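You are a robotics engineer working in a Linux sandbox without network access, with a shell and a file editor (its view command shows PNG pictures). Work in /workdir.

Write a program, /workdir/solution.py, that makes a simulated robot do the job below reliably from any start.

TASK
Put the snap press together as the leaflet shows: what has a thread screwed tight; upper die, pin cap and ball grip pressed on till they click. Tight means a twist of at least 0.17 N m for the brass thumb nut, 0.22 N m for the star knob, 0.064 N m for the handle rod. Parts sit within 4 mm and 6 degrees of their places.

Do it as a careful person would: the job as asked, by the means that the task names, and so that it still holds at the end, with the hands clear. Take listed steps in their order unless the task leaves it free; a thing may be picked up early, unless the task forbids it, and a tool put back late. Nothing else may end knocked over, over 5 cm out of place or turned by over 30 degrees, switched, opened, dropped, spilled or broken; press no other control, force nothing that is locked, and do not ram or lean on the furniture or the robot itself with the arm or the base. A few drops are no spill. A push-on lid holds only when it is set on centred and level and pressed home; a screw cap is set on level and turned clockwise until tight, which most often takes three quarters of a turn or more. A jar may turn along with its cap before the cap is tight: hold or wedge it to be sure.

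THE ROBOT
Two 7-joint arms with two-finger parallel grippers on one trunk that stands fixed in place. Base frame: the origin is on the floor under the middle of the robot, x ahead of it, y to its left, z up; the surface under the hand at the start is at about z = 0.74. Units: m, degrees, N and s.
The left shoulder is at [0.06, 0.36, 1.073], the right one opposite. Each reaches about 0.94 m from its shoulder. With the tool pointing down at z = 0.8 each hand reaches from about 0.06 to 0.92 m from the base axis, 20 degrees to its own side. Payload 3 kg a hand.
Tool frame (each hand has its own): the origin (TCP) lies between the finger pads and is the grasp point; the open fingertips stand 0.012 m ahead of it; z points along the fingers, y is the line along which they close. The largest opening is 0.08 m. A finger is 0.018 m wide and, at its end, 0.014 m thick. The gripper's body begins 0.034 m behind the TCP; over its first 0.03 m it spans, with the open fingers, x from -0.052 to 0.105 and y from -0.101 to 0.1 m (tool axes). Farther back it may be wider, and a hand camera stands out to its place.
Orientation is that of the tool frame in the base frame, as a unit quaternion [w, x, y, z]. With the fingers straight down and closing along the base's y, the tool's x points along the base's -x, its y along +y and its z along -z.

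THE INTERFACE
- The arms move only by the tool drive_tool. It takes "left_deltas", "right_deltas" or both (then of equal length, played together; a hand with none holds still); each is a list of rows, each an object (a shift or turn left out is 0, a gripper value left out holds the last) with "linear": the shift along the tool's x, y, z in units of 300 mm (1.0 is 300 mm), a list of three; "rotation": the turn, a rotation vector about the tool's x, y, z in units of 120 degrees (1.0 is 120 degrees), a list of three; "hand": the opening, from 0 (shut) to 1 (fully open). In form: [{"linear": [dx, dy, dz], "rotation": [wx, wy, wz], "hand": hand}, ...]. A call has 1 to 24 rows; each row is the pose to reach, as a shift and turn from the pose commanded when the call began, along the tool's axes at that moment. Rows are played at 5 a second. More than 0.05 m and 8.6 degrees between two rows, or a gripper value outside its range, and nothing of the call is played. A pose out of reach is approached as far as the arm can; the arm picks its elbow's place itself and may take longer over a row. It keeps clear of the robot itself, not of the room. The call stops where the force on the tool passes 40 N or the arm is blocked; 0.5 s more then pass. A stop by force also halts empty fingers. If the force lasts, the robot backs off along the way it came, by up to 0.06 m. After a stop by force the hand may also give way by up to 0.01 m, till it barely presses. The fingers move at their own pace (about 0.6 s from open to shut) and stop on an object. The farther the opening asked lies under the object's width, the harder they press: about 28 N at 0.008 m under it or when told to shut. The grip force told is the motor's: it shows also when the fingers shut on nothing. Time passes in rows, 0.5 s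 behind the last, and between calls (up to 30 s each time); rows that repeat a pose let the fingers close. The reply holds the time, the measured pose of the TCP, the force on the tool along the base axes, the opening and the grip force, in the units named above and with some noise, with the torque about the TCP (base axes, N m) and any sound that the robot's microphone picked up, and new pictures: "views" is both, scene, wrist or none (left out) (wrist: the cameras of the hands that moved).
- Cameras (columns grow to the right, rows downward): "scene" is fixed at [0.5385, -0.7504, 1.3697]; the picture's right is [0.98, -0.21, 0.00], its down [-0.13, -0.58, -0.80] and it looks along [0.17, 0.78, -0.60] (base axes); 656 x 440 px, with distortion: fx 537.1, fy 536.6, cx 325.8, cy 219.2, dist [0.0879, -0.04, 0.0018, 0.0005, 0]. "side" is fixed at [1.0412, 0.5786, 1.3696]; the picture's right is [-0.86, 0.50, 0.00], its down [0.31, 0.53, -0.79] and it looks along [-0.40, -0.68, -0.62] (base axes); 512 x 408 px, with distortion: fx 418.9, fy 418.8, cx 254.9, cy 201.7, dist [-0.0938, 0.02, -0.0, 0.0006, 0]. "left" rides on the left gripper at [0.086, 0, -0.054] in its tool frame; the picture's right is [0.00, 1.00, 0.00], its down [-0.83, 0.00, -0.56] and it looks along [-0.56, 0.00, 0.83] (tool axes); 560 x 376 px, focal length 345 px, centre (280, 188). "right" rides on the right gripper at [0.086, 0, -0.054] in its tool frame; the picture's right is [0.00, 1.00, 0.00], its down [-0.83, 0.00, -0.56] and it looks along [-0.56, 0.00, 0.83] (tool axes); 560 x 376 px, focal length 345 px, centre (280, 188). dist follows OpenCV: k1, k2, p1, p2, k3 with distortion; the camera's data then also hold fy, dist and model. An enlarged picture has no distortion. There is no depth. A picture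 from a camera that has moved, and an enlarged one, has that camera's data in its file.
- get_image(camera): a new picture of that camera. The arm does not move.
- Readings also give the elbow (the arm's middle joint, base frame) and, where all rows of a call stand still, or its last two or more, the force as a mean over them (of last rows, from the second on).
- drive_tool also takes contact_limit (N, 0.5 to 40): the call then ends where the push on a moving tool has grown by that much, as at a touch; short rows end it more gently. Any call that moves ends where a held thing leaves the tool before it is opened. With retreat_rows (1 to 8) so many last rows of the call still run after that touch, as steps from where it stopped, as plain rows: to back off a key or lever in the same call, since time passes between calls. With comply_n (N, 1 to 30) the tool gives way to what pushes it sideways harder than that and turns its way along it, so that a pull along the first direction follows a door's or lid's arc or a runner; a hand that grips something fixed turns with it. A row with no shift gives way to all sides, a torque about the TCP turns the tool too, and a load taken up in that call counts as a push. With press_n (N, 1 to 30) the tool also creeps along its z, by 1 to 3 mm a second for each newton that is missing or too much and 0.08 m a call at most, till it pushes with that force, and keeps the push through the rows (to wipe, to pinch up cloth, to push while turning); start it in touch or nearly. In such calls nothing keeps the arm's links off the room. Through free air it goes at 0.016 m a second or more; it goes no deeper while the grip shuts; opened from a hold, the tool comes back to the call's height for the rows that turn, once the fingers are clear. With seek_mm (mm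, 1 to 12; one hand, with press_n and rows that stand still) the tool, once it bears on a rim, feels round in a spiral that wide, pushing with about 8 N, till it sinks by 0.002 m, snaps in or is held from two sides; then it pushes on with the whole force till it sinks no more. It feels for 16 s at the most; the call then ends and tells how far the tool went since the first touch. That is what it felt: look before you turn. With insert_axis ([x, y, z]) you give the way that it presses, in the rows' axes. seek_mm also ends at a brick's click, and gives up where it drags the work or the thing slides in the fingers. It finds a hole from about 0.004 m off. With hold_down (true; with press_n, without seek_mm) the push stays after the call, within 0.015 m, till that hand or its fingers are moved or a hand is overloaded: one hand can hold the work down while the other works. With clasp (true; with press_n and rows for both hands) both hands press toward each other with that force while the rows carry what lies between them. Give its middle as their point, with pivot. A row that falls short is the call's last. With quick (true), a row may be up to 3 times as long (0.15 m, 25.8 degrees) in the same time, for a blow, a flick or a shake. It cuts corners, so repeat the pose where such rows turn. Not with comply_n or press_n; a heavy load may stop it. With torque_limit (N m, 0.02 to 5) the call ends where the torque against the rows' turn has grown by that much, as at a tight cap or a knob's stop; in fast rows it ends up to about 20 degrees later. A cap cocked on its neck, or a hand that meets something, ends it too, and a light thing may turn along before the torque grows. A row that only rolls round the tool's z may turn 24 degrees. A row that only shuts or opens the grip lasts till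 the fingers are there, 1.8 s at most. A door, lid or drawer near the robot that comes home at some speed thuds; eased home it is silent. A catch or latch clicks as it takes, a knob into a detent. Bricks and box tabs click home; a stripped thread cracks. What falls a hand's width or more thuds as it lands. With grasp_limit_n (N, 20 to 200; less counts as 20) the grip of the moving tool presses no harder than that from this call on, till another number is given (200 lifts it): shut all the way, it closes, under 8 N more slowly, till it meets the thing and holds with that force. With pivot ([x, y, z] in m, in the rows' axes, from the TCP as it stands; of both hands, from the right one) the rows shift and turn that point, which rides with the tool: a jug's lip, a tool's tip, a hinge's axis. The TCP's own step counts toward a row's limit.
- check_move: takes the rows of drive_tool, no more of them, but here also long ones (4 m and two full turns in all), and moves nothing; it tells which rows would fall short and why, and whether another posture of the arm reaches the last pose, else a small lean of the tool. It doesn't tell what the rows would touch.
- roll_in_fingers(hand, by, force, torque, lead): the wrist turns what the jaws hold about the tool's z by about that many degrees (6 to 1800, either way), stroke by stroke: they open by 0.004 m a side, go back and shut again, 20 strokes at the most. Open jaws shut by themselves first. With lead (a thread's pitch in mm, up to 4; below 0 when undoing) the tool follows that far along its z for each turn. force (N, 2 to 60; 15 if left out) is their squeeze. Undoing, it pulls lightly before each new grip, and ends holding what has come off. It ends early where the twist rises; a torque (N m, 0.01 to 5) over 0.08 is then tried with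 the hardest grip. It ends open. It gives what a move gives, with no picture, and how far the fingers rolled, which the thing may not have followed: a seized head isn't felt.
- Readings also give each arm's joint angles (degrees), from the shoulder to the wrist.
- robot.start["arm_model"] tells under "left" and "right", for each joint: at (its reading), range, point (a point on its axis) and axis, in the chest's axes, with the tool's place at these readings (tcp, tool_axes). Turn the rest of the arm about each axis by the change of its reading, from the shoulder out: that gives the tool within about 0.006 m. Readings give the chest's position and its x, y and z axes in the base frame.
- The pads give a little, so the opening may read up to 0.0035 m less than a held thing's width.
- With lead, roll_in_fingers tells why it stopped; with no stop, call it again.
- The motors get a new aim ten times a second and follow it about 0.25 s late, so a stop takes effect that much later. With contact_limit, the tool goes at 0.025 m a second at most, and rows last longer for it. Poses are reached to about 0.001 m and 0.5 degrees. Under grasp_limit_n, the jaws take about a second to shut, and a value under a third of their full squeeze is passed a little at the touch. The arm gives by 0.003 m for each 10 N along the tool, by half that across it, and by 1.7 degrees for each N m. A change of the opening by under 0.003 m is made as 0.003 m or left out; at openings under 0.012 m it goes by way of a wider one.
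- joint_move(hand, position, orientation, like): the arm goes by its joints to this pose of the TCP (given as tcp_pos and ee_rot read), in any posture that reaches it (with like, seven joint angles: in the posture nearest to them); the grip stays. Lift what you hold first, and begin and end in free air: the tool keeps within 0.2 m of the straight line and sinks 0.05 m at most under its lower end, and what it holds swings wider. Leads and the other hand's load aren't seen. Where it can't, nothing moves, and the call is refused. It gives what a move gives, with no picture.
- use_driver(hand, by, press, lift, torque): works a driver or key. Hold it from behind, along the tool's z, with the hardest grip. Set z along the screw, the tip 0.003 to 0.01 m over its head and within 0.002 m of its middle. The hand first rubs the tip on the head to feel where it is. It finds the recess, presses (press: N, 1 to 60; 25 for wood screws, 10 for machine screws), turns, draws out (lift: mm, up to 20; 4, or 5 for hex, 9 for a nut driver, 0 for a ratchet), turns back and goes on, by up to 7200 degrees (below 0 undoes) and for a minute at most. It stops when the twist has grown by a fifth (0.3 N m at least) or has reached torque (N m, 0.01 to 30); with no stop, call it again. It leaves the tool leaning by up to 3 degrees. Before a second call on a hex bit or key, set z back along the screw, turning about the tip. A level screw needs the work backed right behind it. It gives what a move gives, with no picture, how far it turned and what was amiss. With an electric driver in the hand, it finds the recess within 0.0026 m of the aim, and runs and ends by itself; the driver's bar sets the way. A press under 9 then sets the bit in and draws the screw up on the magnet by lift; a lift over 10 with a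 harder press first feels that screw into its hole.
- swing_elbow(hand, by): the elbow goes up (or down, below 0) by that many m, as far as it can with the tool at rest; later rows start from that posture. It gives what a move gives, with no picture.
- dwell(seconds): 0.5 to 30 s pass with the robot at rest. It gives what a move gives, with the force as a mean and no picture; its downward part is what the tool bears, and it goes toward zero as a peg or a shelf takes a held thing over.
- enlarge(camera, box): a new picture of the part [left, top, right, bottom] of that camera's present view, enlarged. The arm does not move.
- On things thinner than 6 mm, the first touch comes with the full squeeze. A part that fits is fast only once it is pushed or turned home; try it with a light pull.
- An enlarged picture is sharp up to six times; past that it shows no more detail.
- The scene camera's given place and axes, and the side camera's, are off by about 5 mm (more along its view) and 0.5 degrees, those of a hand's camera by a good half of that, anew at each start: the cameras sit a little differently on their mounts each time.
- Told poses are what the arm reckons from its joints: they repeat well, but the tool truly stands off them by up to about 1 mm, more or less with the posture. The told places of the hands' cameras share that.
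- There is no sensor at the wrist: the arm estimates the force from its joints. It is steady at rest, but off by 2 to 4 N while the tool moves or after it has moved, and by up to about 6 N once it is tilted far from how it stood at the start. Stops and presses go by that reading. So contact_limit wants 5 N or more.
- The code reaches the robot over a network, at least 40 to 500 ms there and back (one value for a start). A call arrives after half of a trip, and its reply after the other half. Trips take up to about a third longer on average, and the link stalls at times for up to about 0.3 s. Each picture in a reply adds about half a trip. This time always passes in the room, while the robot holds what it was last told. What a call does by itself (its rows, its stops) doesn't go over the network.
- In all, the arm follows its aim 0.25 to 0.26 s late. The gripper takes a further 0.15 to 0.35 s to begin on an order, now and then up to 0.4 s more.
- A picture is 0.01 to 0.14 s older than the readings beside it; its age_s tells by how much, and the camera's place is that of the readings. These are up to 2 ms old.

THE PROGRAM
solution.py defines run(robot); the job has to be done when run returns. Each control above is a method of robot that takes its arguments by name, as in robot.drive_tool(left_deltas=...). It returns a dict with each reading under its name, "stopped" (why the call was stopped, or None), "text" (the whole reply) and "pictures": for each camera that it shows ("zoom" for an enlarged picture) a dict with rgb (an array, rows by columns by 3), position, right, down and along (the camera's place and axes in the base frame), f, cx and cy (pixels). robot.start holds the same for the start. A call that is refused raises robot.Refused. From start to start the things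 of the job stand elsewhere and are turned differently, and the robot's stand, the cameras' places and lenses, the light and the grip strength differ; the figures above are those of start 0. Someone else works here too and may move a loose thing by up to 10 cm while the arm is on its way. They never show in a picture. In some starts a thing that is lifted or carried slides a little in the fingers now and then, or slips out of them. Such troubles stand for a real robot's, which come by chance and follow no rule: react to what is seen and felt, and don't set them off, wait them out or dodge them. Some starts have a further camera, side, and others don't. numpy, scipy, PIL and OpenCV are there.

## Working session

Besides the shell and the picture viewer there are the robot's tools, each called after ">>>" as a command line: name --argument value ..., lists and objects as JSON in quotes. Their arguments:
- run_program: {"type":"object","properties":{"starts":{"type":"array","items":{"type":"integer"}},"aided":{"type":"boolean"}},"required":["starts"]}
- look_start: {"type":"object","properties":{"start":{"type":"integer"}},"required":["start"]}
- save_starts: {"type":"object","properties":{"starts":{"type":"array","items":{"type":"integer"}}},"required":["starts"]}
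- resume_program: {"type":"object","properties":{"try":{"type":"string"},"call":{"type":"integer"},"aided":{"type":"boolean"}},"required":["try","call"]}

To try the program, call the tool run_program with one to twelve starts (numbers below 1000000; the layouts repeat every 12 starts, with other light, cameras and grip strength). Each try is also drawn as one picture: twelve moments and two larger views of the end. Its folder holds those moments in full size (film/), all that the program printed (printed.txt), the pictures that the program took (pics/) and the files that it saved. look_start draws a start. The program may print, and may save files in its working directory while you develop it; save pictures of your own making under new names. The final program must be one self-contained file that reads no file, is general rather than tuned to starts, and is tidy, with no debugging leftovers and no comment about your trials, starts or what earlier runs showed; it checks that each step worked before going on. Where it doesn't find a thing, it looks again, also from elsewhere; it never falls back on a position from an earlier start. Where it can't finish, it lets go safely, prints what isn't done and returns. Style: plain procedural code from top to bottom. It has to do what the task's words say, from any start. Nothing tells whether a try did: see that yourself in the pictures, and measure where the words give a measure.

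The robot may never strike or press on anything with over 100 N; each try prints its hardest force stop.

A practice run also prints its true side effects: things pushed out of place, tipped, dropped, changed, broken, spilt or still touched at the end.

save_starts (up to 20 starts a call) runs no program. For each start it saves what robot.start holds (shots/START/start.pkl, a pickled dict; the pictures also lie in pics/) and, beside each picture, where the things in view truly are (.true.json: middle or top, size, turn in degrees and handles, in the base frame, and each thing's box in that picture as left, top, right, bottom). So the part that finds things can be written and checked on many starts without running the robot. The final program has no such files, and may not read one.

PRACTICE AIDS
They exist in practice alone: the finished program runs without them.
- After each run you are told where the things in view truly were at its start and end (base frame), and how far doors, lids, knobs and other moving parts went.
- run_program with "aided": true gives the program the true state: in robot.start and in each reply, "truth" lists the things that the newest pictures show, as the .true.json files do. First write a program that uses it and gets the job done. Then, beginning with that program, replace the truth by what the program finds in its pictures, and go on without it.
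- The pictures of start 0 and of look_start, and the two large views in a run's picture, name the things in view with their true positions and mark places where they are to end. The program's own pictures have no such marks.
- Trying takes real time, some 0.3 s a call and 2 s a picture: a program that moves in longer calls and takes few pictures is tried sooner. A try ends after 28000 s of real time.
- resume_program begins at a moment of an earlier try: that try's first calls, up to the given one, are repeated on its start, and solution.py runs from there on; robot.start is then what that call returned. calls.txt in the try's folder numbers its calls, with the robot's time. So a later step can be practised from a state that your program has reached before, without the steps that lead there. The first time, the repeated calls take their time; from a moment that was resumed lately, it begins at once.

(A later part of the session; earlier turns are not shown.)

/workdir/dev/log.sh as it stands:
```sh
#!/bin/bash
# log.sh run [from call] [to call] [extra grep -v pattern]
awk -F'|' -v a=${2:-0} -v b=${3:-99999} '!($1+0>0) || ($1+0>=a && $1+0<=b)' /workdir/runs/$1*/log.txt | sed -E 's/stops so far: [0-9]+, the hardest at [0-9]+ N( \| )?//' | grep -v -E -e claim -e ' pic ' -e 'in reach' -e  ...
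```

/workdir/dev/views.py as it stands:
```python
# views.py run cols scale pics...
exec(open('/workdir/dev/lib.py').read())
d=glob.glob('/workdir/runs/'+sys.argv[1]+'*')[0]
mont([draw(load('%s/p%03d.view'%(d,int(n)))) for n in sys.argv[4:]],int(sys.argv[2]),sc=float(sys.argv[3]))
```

```bash
cd /workdir; cat src/f_plan.py
```

```text
# ---------------------------------------------------------------- planning moves

def posture(hand, tool, lift=0.5):
    """The mm of reach to spare, the wrist's bend, its roll from the middle of its range, and the forearm's pose.

    The arm picks its elbow's place itself, so the forearm's slope is only known as a share, lift, of the steepest.
    """
    along, flange = tool[:3, 2], apply(tool, -207 * Z)
    back = unit(ARMS[hand].shoulder - flange)
    for _ in range(3):
        wrist = flange + 88 * unit(back - along * (back @ along))
        span, line = norm(ARMS[hand].shoulder - wrist), unit(ARMS[hand].shoulder - wrist)
        slope = lift * (0.2 + np.arccos(min(1, (span ** 2 + 393 ** 2 - 327 ** 2) / (2 * span * 393))))
        back = np.cos(slope) * line + np.sin(slope) * unit(Z - line * line[2])
    x, y, z = -back @ tool[:3, :3]
    hinge = SIDE[hand] * unit(tool[:3, :3] @ (-y, x, 0))
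    forearm = shift(*wrist)
    forearm[:3, :3] = np.c_[cross(hinge, back), hinge, back]
    level = unit(cross(Z, back))
    bend = np.arccos(z) if along @ cross(back, level) < 0 else np.arcsin(abs(along @ level))    # it cannot bend up
    return 718 - span, np.degrees(bend), wrap(np.degrees(np.arctan2(-SIDE[hand] * y, -x)) + 45), forearm


def upright_joints(hand, tool):
    """The joint angles that reach the tool's pose with the elbow straight above the line from shoulder to wrist."""
    _, _, roll, forearm = posture(hand, tool, lift=1)
    hinge, back, wrist = forearm[:3, 1:].T
    reach = wrist - ARMS[hand].shoulder
    level, span = unit(cross(reach, Z)) * SIDE[hand], norm(reach)
    pitch = angle_between(Z, reach) - np.degrees(np.arccos(min(1, (span ** 2 + 327 ** 2 - 393 ** 2) / (2 * span * 327)))) - 14.6
    twist = np.arctan2(cross(level, hinge) @ back, level @ hinge)
    return np.array([-SIDE[hand] * np.degrees(np.arctan2(reach[1], reach[0])), pitch, 0, angle_between(-Z, back) - pitch,
                     SIDE[hand] * np.degrees(twist), angle_between(-back, tool[:3, 2]), roll - 45])


def strain(hand, *tools):
    """How awkward the worst of these poses is for the arm; infinite where one is out of reach."""
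    spare, bend, roll = np.array([posture(hand, tool)[:3] for tool in tools]).T
    spare, bend, roll = spare.min(), bend.min(), abs(roll).max()
    if spare < 0 or bend < 10 or roll > 152:
        return np.inf
    flange = min(apply(tool, -207 * Z)[2] for tool in tools) - JOB.table
    failures = sum(who == hand and norm(goal[:3, 3] - tools[0][:3, 3]) < 25 and norm(rotvec(inv(goal) @ tools[0])) < 28
                   for who, goal in JOB.failed_goals)
    return (40 * ramp(spare, 22, 0) + 30 * ramp(bend, 35, 10) + 15 * ramp(roll, 115, 152) + roll / 40
            + 60 * ramp(flange, 105, 50) + 30 * failures)


def hand_at(tool, opening):
    return [(HAND, tool), *fingers(tool, opening)]


def room(mine, things, limit):
    """How far these bodies are from the things and from the table, up to a limit."""
    return gap(mine, things, min(limit, *(lowest(*body) - JOB.table for body in mine)))


def elbow_room(hand, tool, things):
    return room([(FOREARM, posture(hand, tool, lift)[3]) for lift in (0.6, 1)], things, 35)


def crowding(hand, tool, way, opening, things):
    """The cost of what is near the arm at that pose and on its straight way out; infinite if they touch."""
    least = 9.0
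    for distance in dict.fromkeys([0, *np.linspace(min(8, norm(way)), norm(way), 2 + int(norm(way) / 15))]):
        mine = hand_at(shift(*(unit(way) * distance)) @ tool, opening)
        nearest = min(room(mine[:1], things, least + 2) - 2, room(mine[1:], things, least))
        if nearest < (1.5 if distance else 0.6):
            return np.inf
        least = min(least, nearest if distance else least)
    forearm = elbow_room(hand, tool, things)
    return 25 * ramp(least, 6, 1.5) + 5 * ramp(least, 9, 6) + (60 * ramp(forearm, 35, 10) if forearm > 12 else np.inf)


def sweep(hand, start, goal):
    """Poses from start to goal, with the wrist on a straight line and rolling the way that its joint allows."""
    tip = rotvec(swing(start[:3, 2], goal[:3, 2]))
    twist = rotvec(inv(turn(*tip) @ start) @ goal)[2]
    ends = [apply(pose, -207 * Z) for pose in (start, goal)]
    routes = []
    for roll in twist, twist - np.copysign(360, twist):
        count = int(max(abs(roll) / 16, norm(tip) / 8, norm(ends[1] - ends[0]) / 40)) + 1
        routes.append([placed(turn(*(tip * s)) @ start @ turn(z=roll * s), ends[0] + (ends[1] - ends[0]) * s)
                       @ shift(z=207) for s in np.linspace(0, 1, count + 1)])
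    return min(routes, key=lambda route: max(155, *(abs(posture(hand, pose)[2]) for pose in route)))


def reachable(hand, route):
    picks = np.unique(np.linspace(0, len(route) - 1, 24).round().astype(int))
    reply = JOB.robot.check_move(**{hand + "_deltas": as_rows(hand, [route[k] for k in picks])})
    note("check", reply["text"][:400])
    return "fall short" not in reply["text"]


def direct_line(hand, start, goal):
    """The sweep from start to goal; it goes by a hanging pose where the wrist has to change sides."""
    line = sweep(hand, start, goal)
    twists = [upright_joints(hand, pose)[4] for pose in line]
    if abs(np.diff(twists)).max() > 30 and norm(rotvec(inv(start) @ goal)) > 20:
        hanging = shift(*apply(line[len(line) // 2], -60 * Z)[:2], (start[2, 3] + goal[2, 3]) / 2) @ DOWN
        line = sweep(hand, start, hanging) + sweep(hand, hanging, goal)[1:]
    return line


def route_to(hand, goal, opening):
    """The best way past everything. A load is kept low and off the table's edge, so that a slip does little harm.

    A node of the search is (step along the direct line, level of height, step back toward the shoulder).
    """
    arm, other = ARMS[hand], ARMS[OTHER[hand]]
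    things = bodies(arm.holds) + hand_at(other.pose, other.width) + [(FOREARM, posture(OTHER[hand], other.pose)[3])]
    line, climb, comfort = direct_line(hand, arm.aim, goal), goal[2, 3] - arm.aim[2, 3], 14 if arm.holds else 35
    start, end = (0, 0, 0), (len(line) - 1, round(climb / 12), 0)
    ceiling = max(JOB.table + 400, arm.aim[2, 3], goal[2, 3]) + 20

    @functools.cache
    def pose_at(node):
        step, level, back = node
        pose = blend(line[int(step)], line[int(np.ceil(step))], step % 1)
        pose[2, 3] = arm.aim[2, 3] + 12 * level + (climb - 12 * end[1]) * step / end[0]
        return shift(*(32 * back * unit((arm.shoulder - pose[:3, 3]) * (1, 1, 0)))) @ pose

    def load_at(node):
        return [(SHAPES[arm.holds], pose_at(node) @ arm.grip)] if arm.holds else []

    @functools.cache
    def space(node):
        mine = hand_at(pose_at(node), max(opening, arm.width)) + load_at(node)
        return room(mine + [(FOREARM, posture(hand, pose_at(node))[3])], things, max(comfort, 25))

    @functools.cache
    def tolls(node):
        drop = sum((lowest(*load) - JOB.table) / 25 + 3 * ramp(load[1][0, 3], 570, 500) for load in load_at(node))
        return drop, 10 * (strain(hand, pose_at(node)) == np.inf)

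    def is_free(a, b, least):
        stride, middle = inv(pose_at(a)) @ pose_at(b), tuple(np.add(a, b) / 2)
        return space(b) > least and (norm(stride[:3, 3]) + 2 * norm(rotvec(stride)) < max(6, space(a) + space(b))
                                     or is_free(a, middle, least) and is_free(middle, b, least))

    queue, before = [(0.0, 0.0, 0.0, start, start)] if space(end) > 0.5 else [], {}
    while queue and end not in before:
        rank, cost, unpaid, node, last = heapq.heappop(queue)
        if node in before or not is_free(last, node, min(space(last), space(end), 7) - 0.5):
            continue
        squeeze = unpaid * (8 * ramp(space(node), comfort, 4) ** 2 + 20 * ramp(space(node), 4, 0))
        if squeeze:
            heapq.heappush(queue, (rank + squeeze, cost + squeeze, 0.0, node, last))
            continue
        before[node] = last
        for change in itertools.product((0, 1), (-3, -1, 0, 1, 3), (-1, 0, 1)):
            new = tuple(a + b for a, b in zip(node, change))
            if new not in before and new[0] <= end[0] and 0 <= new[2] <= 4 and pose_at(new)[2, 3] < ceiling:
                length = np.hypot(change[0], 0.3 * change[1]) + 0.6 * abs(change[2])
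                drop, awkward = tolls(new)
                total = cost + length * (1 + awkward) + drop * (change[0] + 0.6 * abs(change[2]))
                left = (2.5 if arm.holds else 1.5) * (end[0] - new[0]) + 0.3 * abs(end[1] - new[1]) + 0.8 * abs(new[2])
                heapq.heappush(queue, (total + left, total, length, new, node))
    if end not in before:
        raise Trouble(f"the {hand} hand has no clear way")
    nodes = [end]
    while nodes[0] != start:
        nodes.insert(0, before[nodes[0]])
    note("~~route", len(before), space.cache_info().misses, [(*n, round(space(n))) for n in nodes])
    return [pose_at(node) for node in nodes[1:]]


def raise_elbow(hand):
    """Undoes the sideways sag of the elbow, which would grow from move to move; the tool stays where it is."""
    arm = ARMS[hand]
    present, upright = np.array(arm.joints), upright_joints(hand, arm.aim)
    sag = abs(upright - present).max()
    if 12 < sag < 75 and upright[5] > 15 and abs(upright[4]) < 160 and abs(upright[6] + 45) < 156:
        for joints in np.linspace(present, upright, int(sag / 15) + 2)[1:]:
            read(JOB.robot.joint_move(hand=hand, position=((arm.aim[:3, 3] - arm.bias) / 1000).tolist(), like=joints.tolist(),
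                                      orientation=np.roll(Rotation.from_matrix(arm.aim[:3, :3]).as_quat(), 1).tolist()))
    note("elbow", hand, present.round(), upright.round(), np.round(arm.joints) if sag > 12 else "")


def travel(hand, goal, way=(0, 0, 0), opening=None):
    """Takes the hand to where it hovers, that way off its goal."""
    arm, JOB.last_goal = ARMS[hand], (hand, goal)
    arm.refuge, arm.opening = [], opening or arm.opening
    route = route_to(hand, shift(*way) @ goal, opening or 0)
    while route:
        twists = np.array([upright_joints(hand, pose)[4] for pose in [arm.aim, *route]])
        count = np.argmax(abs(twists - twists[0]) > 35) or len(route)
        leg, route = route[:count], route[count:]
        if not reachable(hand, leg if route else leg + [goal]):
            raise Trouble(f"the {hand} arm cannot follow its way")
        reply = move(hand, *leg, opening=opening, pace=18 if arm.holds else 40, rest=1)
        if not reply["stopped"] and norm(arm.pose[:3, 3] - leg[-1][:3, 3]) > 1.5:
            reply = move(hand, leg[-1], rest=2)
            note("travel again", arm.pose[:3, 3] - leg[-1][:3, 3])
        if reply["stopped"] or norm(arm.pose[:3, 3] - leg[-1][:3, 3]) > 4 + arm.doubt:
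            raise Trouble(f"the {hand} arm did not get where it was sent")
        settle(hand)
        raise_elbow(hand)
    arm.refuge = [arm.aim]


def park(hand):
    spot = shift(620, 520 * SIDE[hand], JOB.table + 230) @ DOWN
    if norm(ARMS[hand].aim[:3, 3] - spot[:3, 3]) > 20:
        travel(hand, spot)


def cheapest(options, extra_cost):
    """Of (cost, option) pairs, the one that is cheapest with its extra cost, which takes long to work out."""
    best = np.inf, None
    for cost, option in sorted(options, key=lambda pair: pair[0]):
        if cost >= best[0]:
            break
        best = min(best, (cost + extra_cost(option), option), key=lambda pair: pair[0])
    return best


# ---------------------------------------------------------------- planning grips

# Where each part goes: what carries it, its pose on that, and how far it goes in.
SEATS = {
    "holder": ("base", shift(RAM_X, 0, 20.5), 10.3),
    "lower die": ("holder", shift(z=12.6), 9),
    "fence": ("base", shift(STUD_X, 0, 19.8), 21.8),
    "first nut": ("base", shift(STUD_X, STUD_Y, 29.7), 11.9),
    "second nut": ("base", shift(STUD_X, -STUD_Y, 29.7), 11.9),
    "spacer": ("base", shift(COLUMN_X, 0, 64.8), 91),
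    "head": ("base", shift(HEAD_X, 0, 99.8), 56),
    "collar": ("base", shift(COLUMN_X, 0, 134.8), 21),
    "knob": ("base", shift(COLUMN_X, 0, 142.7), 13),
    "spring": ("head", shift(RAM_X - HEAD_X, 0, 34.8), 4),
    "ram": ("head", shift(RAM_X - HEAD_X, 0, -10.8), 70),
    "upper die": ("ram", shift(z=10) @ turn(y=180), 10),
    "lever": ("head", shift(PIVOT_X - LEVER_HOLE_X, 0, PIVOT_Z - 12), 24.5),
    "pin": ("head", shift(PIVOT_X, -28, PIVOT_Z) @ turn(x=-90), 46),
    "cap": ("pin", shift(z=9) @ turn(y=180), 9),
    "rod": ("lever", shift(LEVER_STUD_X, 0, 24.9), 11.5),
    "ball": ("rod", shift(z=64.4), 12.4),
}
THREADS = {"first nut": (6.0, 0.17), "second nut": (6.0, 0.17), "knob": (6.0, 0.22), "rod": (7.0, 0.064)}  # turns, N m
SNAPS, STEADIED, DIES = ("upper die", "cap", "ball"), ("upper die", "cap"), ("upper die", "lower die")
RAM_LIFT = 5.0
PROUD = {"first nut": 6, "second nut": 6, "knob": 6, "rod": 7.6, "spacer": 27}     # short of the seat when first let go


def from_sides(offset, z, width):
    return [((offset, 0, z), width, 0, 90), ((-offset, 0, z), width, 0, -90)]


# Where each part may be gripped: the middle of the pads in the part's frame, the width there, the part's turn
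# under a hand that closes along its y, and where the hand comes from (0 is the part's top, 180 its foot).
HOLDS = {
    "holder": [((0, 0, 22.7), 30, 0, 0)],
    "lower die": [((0, 0, 20.2), 17, 0, 0), *from_sides(2.3, 21, 17)],
    "fence": [((0, y, 10.7), 21.8, 90, 0) for y in (-34, 34)],
    "first nut": [((0, 0, 12.7), 24.7, 0, 0)],
    "second nut": [((0, 0, 12.7), 24.7, 0, 0)],
    "spacer": [((0, 0, 35), 28, 0, 0)],
    "head": [((-6, 0, 80), 35.9, yaw, 0) for yaw in (0, 180)],
    "collar": [((0, 0, 10.5), 33, 0, 0)],
    "knob": [((0, 0, 21.5), 32.5, 0, 0)],
    "spring": [((0, 0, 22), 22.8, 0, 0)],
    "ram": [((0, 0, 79.5), 25, 0, 0)],
    "upper die": [((-3, 0, 21), 13, 0, -90)],
    "lever": [((-8, 0, 15), 16, yaw, 0) for yaw in (0, 180)],
    "pin": [((0, 0, 56.5), 16, 0, 0), *from_sides(2.3, 56, 16)],
    "cap": [((0, 0, 13.5), 16, 0, 0), *from_sides(2.5, 12, 16)],
    "rod": [((0, 0, 55), 14, 0, 0)],
    "ball": [((0, 0, 13.3), 32, 0, 0)],
}
# These only serve to bring a part nearer or to turn it over.
LOOSE_HOLDS = {
    "holder": [((0, 0, 0.5), 19, 0, 180), *from_sides(1, 12, 30)],
    "lower die": [((0, 0, -1.2), 8, 0, 180), *from_sides(3, -1.2, 8)],
    "fence": [((0, y, 10.7), 21.8, 90, 0) for y in (-55, 0, 55)],
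    "first nut": [((0, 0, 3), 24.7, 0, 180), *from_sides(2, 6, 24.7)],
    "second nut": [((0, 0, 3), 24.7, 0, 180), *from_sides(2, 6, 24.7)],
    "spacer": [((0, 0, 33), 39.6 * np.cos(np.radians(yaw - 45)), yaw, 0) for yaw in range(10, 90, 10)]
    + from_sides(0, 10, 28) + from_sides(0, 26, 28),
    "head": [((-7.5, 0, 60), 30.7, yaw, side) for yaw in (90, -90) for side in (0, 90, -90)],
    "collar": [((0, 0, -2.6), 33, 0, 180), *from_sides(0, 4, 33)],
    "knob": [((0, 0, -1), 18, 0, 180), *from_sides(0, 11, 32.5)],
    "spring": [((0, 0, 2), 22.8, 0, 180), *from_sides(1, 6, 22.8), *from_sides(1, 18, 22.8)],
    "ram": [((0, 0, 24), 16, 0, 180), *from_sides(1, 35, 16)],
    "upper die": [((0, 0, 21.5), 13, 0, 0), ((0, 0, -0.7), 7, 0, 180), *from_sides(3.8, 19, 13)],
    "lever": [((0, 0, 15), 67.8, yaw, 0) for yaw in (90, -90)]
    + [((0, 2.5 * y, 12), 67.8, yaw, yaw * y) for yaw in (90, -90) for y in (1, -1)],
    "pin": [((0, 0, 20), 8, 0, 180), *from_sides(4, 28, 8), *from_sides(0, 33, 8), *from_sides(5.2, 9, 8)],
    "cap": [((0, 0, -4.7), 16, 0, 180)],
    "rod": [hold for z in (28, 10, 55) for hold in from_sides(2.7, z, 14)],
    "ball": [((0, 0, 13.3), 32, 0, side) for side in (90, -90, 180)],
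}
LEANS = (0, 7, -7, 14, -14, 21, -21, 30, -30, 40, -40, 50, -50, 58)


def spins(name, pose, step=15):
    """The poses that the part's symmetry makes the same as this one."""
    return [pose @ turn(z=spin) for spin in range(0, 360, KEYED.get(name, step))]


@functools.cache
def grips_on(name):
    """Every grip on a part: its cost, the part's pose in the tool, the spot and width held, and if it is firm."""
    grips = []
    for hold, lean, short in itertools.product(HOLDS[name] + LOOSE_HOLDS.get(name, []), LEANS, (0, 5)):
        spot, width, yaw, side = hold
        corner = 4.7 * (np.cos(np.radians(lean)) + abs(np.sin(np.radians(lean))) - 1) * (name != "ball")
        pads = shift(short * np.sign(lean), 0, corner) @ turn(y=lean) @ DOWN
        pose = shift(z=PAD_MIDDLE) @ inv(shift(*spot) @ turn(z=yaw) @ turn(y=side) @ pads)
        firm = hold in HOLDS[name] and not short and lean <= 30
        if (lean >= 30 and not side or not short) and gap(hand_at(np.eye(4), width + 8), [(SHAPES[name], pose)], 1) >= 1:
            grips.append(SimpleNamespace(cost=0.8 * abs(lean) + 15 * (not firm), pose=pose, spot=spot, width=width,
                                         firm=firm, lean=lean))
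    return grips


def seat_of(name, proud=True):
    """Where the part is first let go, or else where it ends, and the way from there out to where it hovers."""
    carrier, local, depth = SEATS[name]
    short = PROUD.get(name, 0) * proud
    seat = POSES[carrier] @ local @ shift(z=short)
    return seat, seat[:3, 2] * (depth - short + (1 if name == "upper die" else 7))


def way_up(tool):
    """The steepest way on which open fingers come off a loose part."""
    return 48 * unit(Z - tool[:3, 1] * tool[2, 1])


def best_pose(hand, name, grip, pose, way=None, step=15, avoid=()):
    """The cost and the best pose of a tool that has this grip on the part at that pose and leaves that way."""
    others, shape = bodies(name) + list(avoid), SHAPES[name]
    marks = apply(pose, shape.middle + np.outer((-0.3, 0, 0.45), (0, 0, shape.high[2] - shape.low[2])))

    def out(tool):
        return way_up(tool) if way is None else way

    def extra_cost(tool):
        cost = crowding(hand, tool, out(tool), grip.width + (9 if way is None else 5), others)
        eye = apply(tool, CAMERA[:3, 3]) + out(tool)
        return cost if cost == np.inf else cost + 8 * hidden(marks, eye, others).sum()

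    tools = [spun @ inv(grip.pose) for spun in spins(name, pose, step)]
    return cheapest([(strain(hand, tool, shift(*out(tool)) @ tool), tool) for tool in tools], extra_cost)


def best_stroke(hand, name, grip):
    """The cost, the tool's first pose and the length of the best clockwise stroke that screws the part on."""
    seat, way = seat_of(name, proud=False)
    others = bodies(name)
    tools = [seat @ turn(z=-spin) @ inv(grip.pose) for spin in range(0, 360, 10)]
    costs = np.array([strain(hand, tool, shift(*way) @ tool) for tool in tools])
    costs += [cost < np.inf and crowding(hand, tool, way / 3, grip.width + 8, others) for cost, tool in zip(costs, tools)]
    cost, first, stroke = min((np.roll(costs, -first)[:stroke // 10 + 1].max() + 3000 / stroke, first, stroke)
                              for first in range(36) for stroke in range(30, 221, 10))
    return cost, shift(*(unit(way) * PROUD[name])) @ tools[first], stroke


def best_hold(hand, name):
    """The grip, the tool's pose and the way out for holding a part that sits in the press by its head."""
    pose, way = POSES[name], 35 * POSES[name][:3, 2]

    def best_tool(grip):
        if name not in THREADS:
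            return best_pose(hand, name, grip, pose, way)
        cost, tool, _ = best_stroke(hand, name, grip)
        return cost, shift(*(pose - seat_of(name)[0])[:3, 3]) @ tool

    _, grip = cheapest([(grip.cost, grip) for grip in grips_on(name) if grip.firm], lambda grip: best_tool(grip)[0])
    return grip, grip and best_tool(grip)[1], way


def helpers(name):
    """For each hand that can fit the part, the bodies of the other hand where that has to steady what takes it."""
    if name not in STEADIED:
        return {hand: [] for hand in HANDS}
    holds = {hand: best_hold(OTHER[hand], SEATS[name][0]) for hand in HANDS}
    return {hand: hand_at(tool, grip.width + 9) for hand, (grip, tool, _) in holds.items() if grip}


def best_seating(hand, name, grip, helper, step=15):
    if hand not in helper:
        return np.inf, None
    if name in THREADS:
        return best_stroke(hand, name, grip)[:2]
    return best_pose(hand, name, grip, *seat_of(name), step, helper[hand])


def best_meeting(giver, held, grip, spots=((560, 0, 240),), things=()):
    """The cost and both tools' poses for passing a part in the air, from the grip it is held in to a new one."""
    taker, options = OTHER[giver], []
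    for spin in range(0, 360, 90):
        relative = held.pose @ turn(z=spin + wrap(yaw_of(inv(held.pose) @ turn(z=90)), 90)) @ inv(grip.pose)
        if relative[2, 2] < 0.4 and all(gap(hand_at(np.eye(4), held.width + a), hand_at(relative, grip.width + b), 1) > 0.6
                                        for a, b in ((6, 0), (0, 9), (0, 0))):
            across = swing(unit(relative[:3, 2] - Z), SIDE[giver] * Y)
            for (x, y, height), pitch in itertools.product(spots, range(0, 360, 15)):
                tool = shift(x, y, JOB.table + height) @ turn(y=pitch) @ across
                if tool[2, 2] < 0.2:
                    cost = strain(giver, tool) + strain(taker, tool @ relative) + 10 * tool[2, 2] + 10
                    options.append((cost + (height - 240 + 560 - x) / 2 + abs(y) / 12, (tool, tool @ relative)))

    def extra_cost(tools):
        hands = hand_at(tools[0], held.width), hand_at(tools[1], grip.width)
        if room(hands[0] + hands[1], things, 15) < 15:
            return np.inf
        return (crowding(giver, tools[0], -45 * tools[0][:3, 2], held.width + 6, [*things, *hands[1]])
                + crowding(taker, tools[1], -45 * tools[1][:3, 2], grip.width + 9, [*things, *hands[0]]))

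    return cheapest(options, extra_cost)


def free_spots(name, away_from=()):
    """Poses on bare table: some near the part that one arm reaches with ease, and some that both arms reach."""
    grid = np.mgrid[570:860:20, -440:441:20, JOB.table:JOB.table + 1].reshape(3, -1).T
    space = np.min([depth_outside(shape, apply(inv(pose), grid + 6 * Z)) for shape, pose in bodies(name)], axis=0)
    space = np.min([space - norm(SHAPES[name].high[:2])] + [norm(grid[:, :2] - spot) - 180 for spot in away_from], axis=0)
    nearer, farther = np.sort([norm(grid[:, :2] - arm.shoulder[:2]) for arm in ARMS.values()], axis=0)
    cost = np.where(space < 25, np.inf, norm(grid - POSES[name][:3, 3]) + 8 * np.maximum(0, 80 - space))
    spots = []
    for span in nearer, farther, nearer, farther:
        spots.append(shift(*grid[(cost + 5 * np.maximum(0, span - 740)).argmin()]))
        cost[norm(grid - spots[-1][:3, 3]) < 90] += 1000
    return spots


def present_grip(hand, trusted=True):
    arm = ARMS[hand]
    return SimpleNamespace(pose=arm.grip, width=arm.width + 1, firm=trusted and arm.planned.firm, lean=None)


def plan_carry(name, regrip=False, away_from=()):
    """The cheapest chain of stages that takes a part to its seat, or else away from the given spots.

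    A stage is (hand, grip) or (None, pose on the table). Gives None if there is no such chain.
    """
    holding = [(hand, present_grip(hand, not regrip)) for hand in HANDS if ARMS[hand].holds == name]
    held, helper = list(itertools.product(HANDS, grips_on(name))), away_from or helpers(name)
    stands = [] if name in RACKED else [LAID_OUT[name]]
    stops = [(None, spot @ turn(z=yaw) @ stand) for spot in free_spots(name, away_from) for stand in stands
             for yaw in range(0, KEYED.get(name, 1), 15)]

    def link_cost(stage, following):
        if following is None:
            return 0 if away_from else best_seating(stage[0], name, stage[1], helper)[0]
        if stage[0] and following[0]:
            return best_meeting(*stage, following[1])[0]
        (hand, grip), (_, pose) = (stage, following) if stage[0] else (following, stage)
        return best_pose(hand, name, grip, pose)[0]

    order, done = itertools.count(), set()
    queue = [(0.0, next(order), holding or [(None, POSES[name])], True)]
    while queue:
        cost, _, chain, priced = heapq.heappop(queue)
        if id(chain[-1]) in done or cost == np.inf:
            continue
        if not priced:      # links take long to price, so that waits until they come up
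            heapq.heappush(queue, (cost + link_cost(*chain[-2:]), next(order), chain, True))
        elif chain[-1] is None:
            note("PLAN", name, cost, [(s[0], s[1].lean, s[1].width, s[1].firm) if s[0] else s[1][:2, 3] for s in chain[:-1]])
            return chain[1:-1]
        else:
            done.add(id(chain[-1]))
            hand, grip = chain[-1]
            links = [(stage[1].cost + 130 * bool(hand), stage) for stage in held if stage[0] != hand]
            if hand:
                links += [(40 + k / len(stops), stop) for k, stop in enumerate(stops)]
            if (not hand and len(chain) > 1) if away_from else (hand and grip.firm):
                links.append((0, None))
            for extra, stage in links:
                heapq.heappush(queue, (cost + extra, next(order), chain + [stage], False))
    return None


def plan_pull():
    """The hand, its pose with shut fingers behind a thumb nut, and the pull that draws the press toward its shoulder."""
    base, options = POSES["base"], []
    for hand, heading, lean in itertools.product(HANDS, (0, 15, 30), (0, 7, 14, 21, 28)):
        way = turn(z=-SIDE[hand] * heading)
        behind = placed(way, apply(base, (STUD_X, SIDE[hand] * STUD_Y, 37))) @ shift(x=24.5 + lean / 7)
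        tool = behind @ turn(y=-lean) @ DOWN @ shift(z=-PAD_MIDDLE)
        askew = abs(yaw_of(base) + 7 * SIDE[hand])      # the pull also turns the press
        options.append((strain(hand, tool, shift(z=35) @ tool) + 3 * askew, (hand, tool, -26 * way[:3, 0])))

    def extra_cost(option):
        hand, tool, pull = option
        return crowding(hand, tool, 35 * Z, 1, bodies()) + crowding(hand, tool, pull, 1, bodies(*FITTED))

    _, choice = cheapest(options, extra_cost)
    if choice is None:
        raise Trouble("the press cannot be drawn nearer")
    return choice


def plan_drag(name):
    """The hand, its pose with one open fingertip on the part, and the pull that takes it to where it can be gripped."""
    shape, pose, others = SHAPES[name], POSES[name], bodies(name)
    middle = apply(pose, shape.middle)
    options = []
    for hand, lean, yaw, side in itertools.product(HANDS, range(-30, 51, 5), range(0, 360, 5), (-44.7, 44.7)):
        rim = 0.6 * shape.high[1] * unit((ARMS[hand].shoulder - middle) * (1, 1, 0)) * (abs(pose[2, 2]) > 0.9)
        tool = turn(z=yaw) @ turn(y=lean) @ DOWN
        tips = apply(tool, PAD + side * Y)
        tip = tips[tips[:, 2] < tips[:, 2].min() + 0.2].mean(0)
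        tool = placed(tool, middle + rim + (middle[2] - lowest(shape, pose)) * Z - tip)
        options.append((strain(hand, tool, shift(z=30) @ tool), (hand, tool)))
    _, choice = cheapest(options, lambda option: crowding(*option, 30 * Z, 80, others))
    if choice is None or name in JOB.in_rack:
        raise Trouble(f"the {name} is out of reach")
    hand, tool = choice

    def cost_after(pull):
        for share in 0.25, 0.5, 0.75, 1:
            moved = shift(*(pull * share))
            if (strain(hand, moved @ tool) + crowding(hand, moved @ tool, 30 * Z, 80, others) == np.inf
                    or gap([(shape, shift(z=2) @ moved @ pose)], others, 1) < 1):
                return np.inf
        grips = [(grip.cost, (taker, name, grip)) for taker in HANDS for grip in grips_on(name)]
        far = max(0, norm((middle + pull - ARMS[hand].shoulder)[:2]) - 780)
        return min(cheapest(grips, lambda option: best_pose(*option, moved @ pose)[0])[0],
                   500 + far - gap([(shape, moved @ pose)], others, 80))

    pulls = np.vstack([circle(length, 0, 24) for length in (25, 50)])
    _, pull = cheapest([(300 * abs(unit(pull) @ tool[:3, 1]) ** 2, pull) for pull in pulls], cost_after)    # sideways it slips
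    if pull is None:
        raise Trouble(f"the {name} cannot be drawn clear")
    note("DRAG", hand, tool[:3, 3], tool[:3, 2], pull, cost_after(pull))
    return hand, tool, pull
```

```bash
cd /workdir; export OMP_NUM_THREADS=1; python3 dev/views.py 038_start147 4 0.6 109 112 113 114 116 149 150 151 153 154 156 161 168 169 170 172
```

```text
(no output)
```

View /workdir/pics/m1.png

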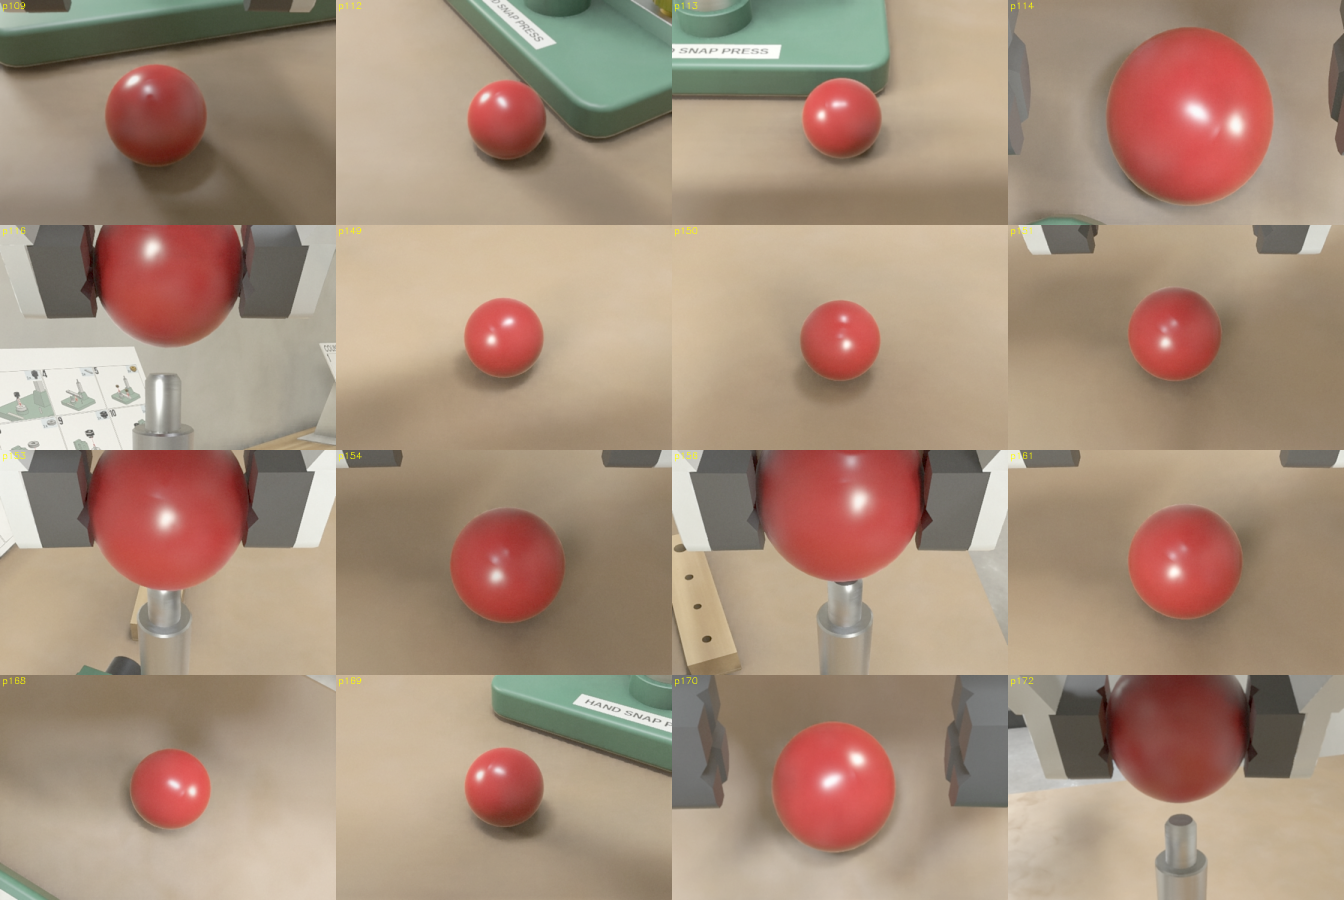

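```bash
cd /workdir; dev/log.sh 038_start146 232 450 'close_in 30|contact_limit|press (head|lever)' | cut -c1-200 | head -90
```

```text
234|467 press base 0.76 [-0.26 -0.21 -0.23] [-0.41  0.52 -0.06]
234|467 SEATED spacer (0.90 0.47 0.36 0.23 0.23 0.26 0.16 0.08 0.04 0.11 0.11 0.02 0.16) [ 0.05 -0.02 -0.31 -0.16  0.46  0.71]
234|467 STATE spacer
234|467 PLAN head 4.14 ([634.39 171.62] (left 0 35.90 True))
237|471 take head 0.72 [637.06 172.64 739.9   -0.     0.    16.17] [ 2.67  1.02 -0.1  -0.    0.    0.44]
239|475 close_in 0 [-0.04 -0.35 -0.06] [-0.11 -0.02  0.04] [-0.4 -0.4  1.5]
240|476 gripped 36.00 35.90 [-0.8  0.2  1.4]
241|478 seating head [-0. -0. -1.] [-0.97 -0.25  0.  ]
246|486 press base 0.78 [-0.72 -0.92 -0.45] [-0.14  0.14  0.05]
246|486 grip 0.72 [-1.31 -0.15  0.23  0.44  0.64  0.07]
247|488 close_in 63.00 [ 0.07 -0.32 -0.21] [ 0.27  0.16 -0.18] [-0.8  0.1 -3.9]
248|489 close_in 58 [-0.03 -0.02  0.09] [ 0.27  0.16 -0.18] [-1.9  0.8 -3.9]
249|490 slide [ 0.07 -0.12 52.99] [-1.2  1.1 -3.8]
250|494 slide [ 0.17 -0.12  9.59] [-1.4  0.9 -1.5]
252|498 slide [ 1.37  0.68 53.19] [-1.6  0.  -4.3]
253|501 slide [ 0.77 -0.42 30.09] [-0.9  0.8 -2.8]
255|505 slide [-1.33 -0.82 53.49] [ 0.3  0.9 -2.3]
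256|508 slide [-0.83  0.28 14.19] [ 1.3  0.4 -3.9]
258|513 slide [ 0.17  0.98 52.99] [-1.   0.8 -3.6]
259|516 slide [-0.73  0.28 13.49] [ 1.3 -0.2 -2.5]
261|520 slide [ 0.27 -0.92 52.69] [-1.  -1.  -4.5]
262|523 slide [-0.53 -0.72 29.69] [-0.6  0.3 -2.1]
262|523 TROUBLE the head does not go in
265|527 PLAN head 32.18 ((left None 37.00 True))
265|527 seating head [ 0.01  0.01 -1.  ] [-0.97 -0.25 -0.01]
269|529 press base 0.81 [ 0.12 -0.19 -0.28] [-0.13  0.17 -0.07]
269|529 grip 0.73 [ 0.02 -0.29  0.59  0.03 -1.57  0.01]
270|531 close_in 63.00 [-0.49  0.13 -0.03] [-0.16  0.26 -0.02] [-0.5 -0.4 -2.9]
271|531 close_in 58 [-0.39 -0.07 -0.03] [-0.05  0.28 -0.02] [-0.7 -0.5 -2.5]
272|533 slide [-0.09 -0.07 52.77] [-0.9  0.  -2.6]
273|537 slide [0.21 0.13 7.37] [ 3.2  1.1 -6.9]
275|542 slide [ 0.61  0.03 53.87] [-0.2  1.7 -3. ]
276|544 slide [ 0.71 -0.07 29.77] [-2.8  1.7 -1.5]
278|548 slide [-1.49 -0.47 53.17] [-1.3  0.2 -2.9]
279|551 slide [-1.19 -0.27 14.47] [ 0.  -0.5 -0.9]
281|556 slide [-0.29  0.73 52.07] [ 0.3  0.6 -3.2]
282|558 slide [-0.69  0.53 29.67] [-1.8  1.2 -3.5]
284|562 slide [ 0.31 -1.07 52.57] [-0.4 -1.  -3.1]
285|564 slide [ 0.31 -0.97 29.67] [-0.7 -0.4 -0.9]
285|564 TROUBLE the head does not go in
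288|568 PLAN head 46.20 ((left None 37.00 False) [570. 160.] (right 0 35.90 True))
301|594 travel again [-1.96 -0.74  0.83]
302|594 take head 0.74 [567.91 158.31 739.36  -0.13   0.1   -0.27] [-2.03 -1.99 -0.79  0.    0.   -0.29]
304|598 close_in 0 [-1.13 -0.17  0.42] [ 0.13  0.01 -0.08] [ 0.1 -1.   1. ]
305|599 gripped 36.00 35.90 [-0.1 -1.8  1.4]
306|600 seating head [-0. -0. -1.] [-0.97 -0.25  0.  ]
311|608 press base 0.73 [-0.85 -0.07 -0.16] [-0.02  0.11  0.13]
311|608 grip 0.67 [-0.79  0.73 -0.34  0.23  0.11 -0.02]
312|610 close_in 63.00 [-0.04 -0.17  0.26] [-0.35 -0.08 -0.04] [ 0.6  0.3 -4.6]
313|611 close_in 58 [ 0.56  0.23 -0.14] [ 0.2   0.11 -0.04] [ 0.9  0.2 -3. ]
314|612 slide [-0.63  0.83 53.16] [ 1.2 -0.2 -4. ]
315|616 slide [0.17 0.13 3.96] [ 1.2 -0.8 -4.1]
316|618 slide [-0.13  0.63  0.16] [ 0.8 -0.8 -1.4]
320|622 press base 0.72 [-0.26 -0.15  0.  ] [-0.03  0.12  0.09]
320|622 SEATED head (0.75 0.74 0.39 0.38 0.25 0.23 0.22 0.22 0.18 0.18 0.14 0.14 0.16) [ 0.58  0.25 -0.9  -0.16 -0.85 -0.14]
320|622 STATE head
320|622 PLAN collar 154.59 ([906.78 153.  ] (left -30 33 True))
325|633 take collar 0.78 [909.96 155.14 739.89   0.     0.     0.  ] [ 3.19  2.14 -0.11  0.    0.    0.  ]
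327|637 close_in 0 [0. 0. 0.] [-0.03 -0.13  0.11] [-0.4  1.1  3.8]
327|637 TROUBLE the left hand was stopped on its way in
349|665 examine collar ((0.73 221 [0. 0. 1.]) (0.77 231 [ 0.02 -0.02  1.  ])) [912.91 155.49 736.84]
349|665 tone collar 1.84
349|665 PLAN knob 46.27 ([833.14 217.53] (left -7 32.50 True) [670. 420.])
353|676 take knob 0.76 [836.25 219.91 739.87  -0.     0.    18.71] [ 3.11  2.38 -0.13 -0.    0.    1.63]
355|680 close_in 0 [0.23 0.42 0.16] [-0.06 -0.01 -0.04] [-0.2  0.   0.4]
356|682 gripped 33.10 32.50 [-0.3  0.2  0.3]
364|697 PLAN ram 66.60 ([871.7  279.52] (left -14 16 False) [570. 160.])
367|703 take ram 0.69 [ 874.3   282.22  820.43    0.   -180.      0.  ] [2.6  2.69 0.53 0.   0.   0.  ]
369|706 close_in 0 [0.32 0.43 0.51] [0.12 0.16 0.24] [-1.1 -0.8  2.2]
370|707 gripped 15.50 16 [-1.  -1.5  2.7]
376|721 PLAN spring 40.34 ([816.74 269.01] (left 0 22.80 True) [570. 420.])
379|726 take spring 0.49 [821.73 272.07 739.12   0.     0.     0.  ] [4.99 3.05 0.12 0.   0.   0.  ]
381|730 close_in 0 [0.62 0.15 0.12] [0.04 0.11 0.23] [ 0.5 -0.4  1.3]
382|731 gripped 22.90 22.80 [ 0.4 -0.9  1.3]
388|743 DRAG left [880.39 196.15 757.84] [ 0.5   0.29 -0.82] [-21.65 -12.5    0.  ] 500.21
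393|771 take collar 0.56 [911.45 154.77 737.76  -0.     0.     2.58] [-1.46 -0.72  0.91 -0.    0.    0.  ]
394|773 close_in 4 [0.42 0.48 0.68] [-0.17  0.11  0.11] [0.7 2.5 3.3]
396|777 dragged [0.6 2.4 7.2]
413|802 examine collar ((0.64 181 [-0. -0.  1.]) (0.50 96 [0.14 0.07 0.99])) [897.84 146.13 737.14]
413|802 tone collar 1.92
413|802 TROUBLE there is no way to carry the collar
417|807 PLAN collar 123.44 ([897.84 146.13] (left -30 33 True))
420|814 take collar 0.72 [ 894.85  146.15  740.14   -0.     -0.   -179.03] [-2.98  0.03  0.14 -0.   -0.   -0.  ]
422|817 close_in 0 [-0.41  0.11  0.12] [ 0.02 -0.03 -0.11] [-1.7  1.4  4. ]
423|818 gripped 31.50 33 [-1.2  2.1  1.8]
424|820 seating collar [-0.13 -0.48 -0.87] [ 0.23  0.84 -0.5 ]
430|829 press base 0.64 [2.87 2.65 1.51] [ 0.28 -0.28 -0.4 ]
430|829 grip 0.60 [-0.01  0.23  0.12  0.03  0.64 -0.02]
431|830 close_in 28.00 [ 0.19  0.03 -0.33] [ 0.25 -0.11 -0.11] [-0.5  0.6 -1.2]
432|831 close_in 23 [ 0.19 -0.17  0.37] [ 0.17 -0.17 -0.09] [-1.  -0.3 -0.5]
```

```bash
cd /workdir; dev/log.sh 038_start136 225 310 'close_in 30|contact_limit' | cut -c1-200 | head -60; for r in 136 146 147 153; do echo == $r; grep INSPECT runs/038_start$r/log.txt | awk '{$1="";$2="";printf "%s;", $0}'; echo; done; grep examine runs/038_start136/log.txt | tail -3 | cut -c1-200
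```

```text
229|449 take head 0.72 [644.92 164.21 739.78  -0.     0.    21.69] [ 2.64  1.52 -0.22 -0.    0.    0.27]
231|453 close_in 0 [0.13 0.4  0.39] [ 0.   -0.    0.21] [0.6 0.8 0.7]
232|454 gripped 36.00 35.90 [1.1 0.8 1.5]
233|456 seating head [-0. -0. -1.] [-0.98 -0.2   0.  ]
238|465 press base 0.77 [-0.48  0.46 -0.34] [-0.05  0.2   0.24]
238|465 grip 0.73 [-1.17  0.48  0.51  0.37  0.67  0.3 ]
239|466 close_in 63.00 [-0.37  0.49 -0.53] [-0.2  -0.08 -0.24] [ 0.3  0.8 -4.6]
240|467 close_in 58 [-0.07  0.19 -0.43] [-0.2  -0.08 -0.24] [ 0.4  0.2 -3.8]
241|469 slide [ 0.43  0.49 53.27] [-0.5  0.1 -4.2]
242|472 slide [0.83 0.39 7.27] [ 1.9  1.1 -4.6]
244|477 slide [ 1.83 -0.11 53.57] [ 1.6 -0.2 -3.8]
245|480 slide [ 1.03  0.39 28.97] [ 1.2  0.8 -3.9]
247|483 slide [-0.77 -0.61 53.97] [-0.4  0.7 -3.8]
248|487 slide [-0.97 -0.01 15.77] [ 1.   0.6 -3.3]
250|491 slide [ 0.23  0.39 53.37] [ 0.9  0.3 -5. ]
251|493 slide [-0.67  0.59 27.87] [ 1.6  0.4 -4.1]
253|497 slide [ 0.13 -1.21 53.87] [ 0.6  0.2 -4.1]
254|500 slide [-0.57 -0.71 29.07] [ 0.2  1.  -1.9]
254|500 TROUBLE the head does not go in
257|504 PLAN head 31.50 ((right None 37.00 True))
257|504 seating head [ 0.01  0.01 -1.  ] [-0.98 -0.21 -0.01]
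261|506 press base 0.78 [ 0.27 -0.48  0.12] [-0.04  0.18 -0.  ]
261|506 grip 0.75 [-0.05 -0.65 -0.14  0.04 -1.65 -0.07]
262|507 close_in 63.00 [-0.15  0.05 -0.32] [-0.1   0.23  0.05] [ 0.5 -0.3 -5.2]
263|508 close_in 58 [-0.05 -0.15 -0.82] [-0.09  0.12  0.05] [ 0.1 -0.5 -3.9]
264|509 slide [ 0.45 -0.15 52.58] [-0.7  0.4 -4.1]
265|513 slide [0.85 0.25 5.28] [ 3.4  1.7 -1.1]
266|514 slide [1.05 0.15 4.68] [ 1.3  1.2 -0.6]
268|519 slide [ 1.95  0.45 52.68] [ 2.   0.3 -4.2]
269|522 slide [ 1.45  0.35 29.18] [ 0.   0.8 -4.2]
271|525 slide [-0.65 -0.25 53.78] [-0.3  0.5 -3.7]
272|529 slide [-0.15  0.15 12.58] [ 2.2  1.2 -3.4]
274|533 slide [ 0.45  1.35 53.18] [ 0.7  1.  -4.9]
275|536 slide [ 0.05  1.05 29.98] [ 0.1 -1.8 -2.2]
277|539 slide [ 0.65 -0.75 52.58] [ 0.3  0.5 -3.6]
278|542 slide [ 0.65 -0.75 30.18] [-0.2 -0.9 -4.1]
278|542 TROUBLE the head does not go in
281|546 PLAN head 43.21 ((right None 37.00 False) [570. 140.] (left 0 35.90 True))
298|574 take head 0.75 [566.8  140.29 739.92  -0.06   0.31  89.71] [-2.92  0.93 -0.39  0.   -0.   -0.21]
300|577 close_in 0 [ 0.3  -0.34  0.07] [ 0.07 -0.16 -0.04] [-0.8  0.3 -1.1]
301|578 gripped 36.00 35.90 [-1.1  1.  -1.5]
302|580 seating head [-0. -0. -1.] [ 0.98  0.21 -0.  ]
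309|590 press base 0.74 [1.97 0.78 0.48] [-0.01 -0.05 -0.12]
309|590 grip 0.80 [-1.52 -0.71 -0.09  0.13  1.   -0.16]
310|592 close_in 63.00 [ 0.21  0.67 -0.26] [ 0.1   0.18 -0.13] [-0.5  0.4 -6.3]
== 136
  holder 0.18;  lower die 0.39;  fence 0.29;  first nut 0.00;  second nut 0.13;  spacer 0.40;  head 0.50;  collar 0.64;  knob 0.80;  spring 0.00;  ram 0.85;  upper die 0.00;  lever 0.85;  pin 0.75;  cap 0.55;  rod 0.93;  ball 0.97;  holder 0.30;  lower die 0.55;  fence 0.48;  first nut 0.53;  second nut 0.00;  spacer 0.45;  head 0.53;  spring 0.53;  upper die 0.97;  holder 0.00;  fence 0.47;  second nut 0.45;  spacer 0.00;
== 146
  holder 0.58;  lower die 0.59;  fence 0.84;  first nut 0.00;  second nut 0.59;  spacer 0.55;  head 0.67;  collar 0.68;  knob 0.76;  spring 0.00;  ram 0.79;  upper die 0.00;  lever 0.73;  pin 0.00;  cap 0.62;  rod 0.89;  ball 0.96;  first nut 0.58;  spring 0.62;  upper die 0.87;  pin 0.79;
== 147
  holder 0.64;  lower die 0.67;  fence 0.81;  first nut 0.00;  second nut 0.58;  spacer 0.86;  head 0.72;  collar 0.78;  knob 0.73;  spring 0.66;  ram 0.66;  upper die 0.92;  lever 0.85;  pin 0.00;  cap 0.63;  rod 0.73;  first nut 0.49;  pin 0.85;
== 153
  holder 0.54;  lower die 0.67;  fence 0.76;  first nut 0.00;  second nut 0.53;  spacer 0.89;  head 0.72;  collar 0.70;  knob 0.76;  spring 0.59;  ram 0.83;  upper die 0.94;  lever 0.89;  pin 0.00;  cap 0.55;  rod 0.86;  ball 0.94;  first nut 0.56;  pin 0.85;
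913|1548 examine holder ((0.49 69 [0. 0. 1.]) (0.57 98 [-0.01  0.02  1.  ])) [688.74 -20.8  757.09]
921|1565 examine fence ((0.58 162 [0. 0. 1.]) (0.65 191 [-0.04 -0.01  1.  ])) [719.5  -13.95 755.16]
933|1583 examine spacer ((0.49 47 [0. 0. 1.]) (0.78 55 [-0.02 -0.11  0.99])) [783.66   3.37 848.96]
```

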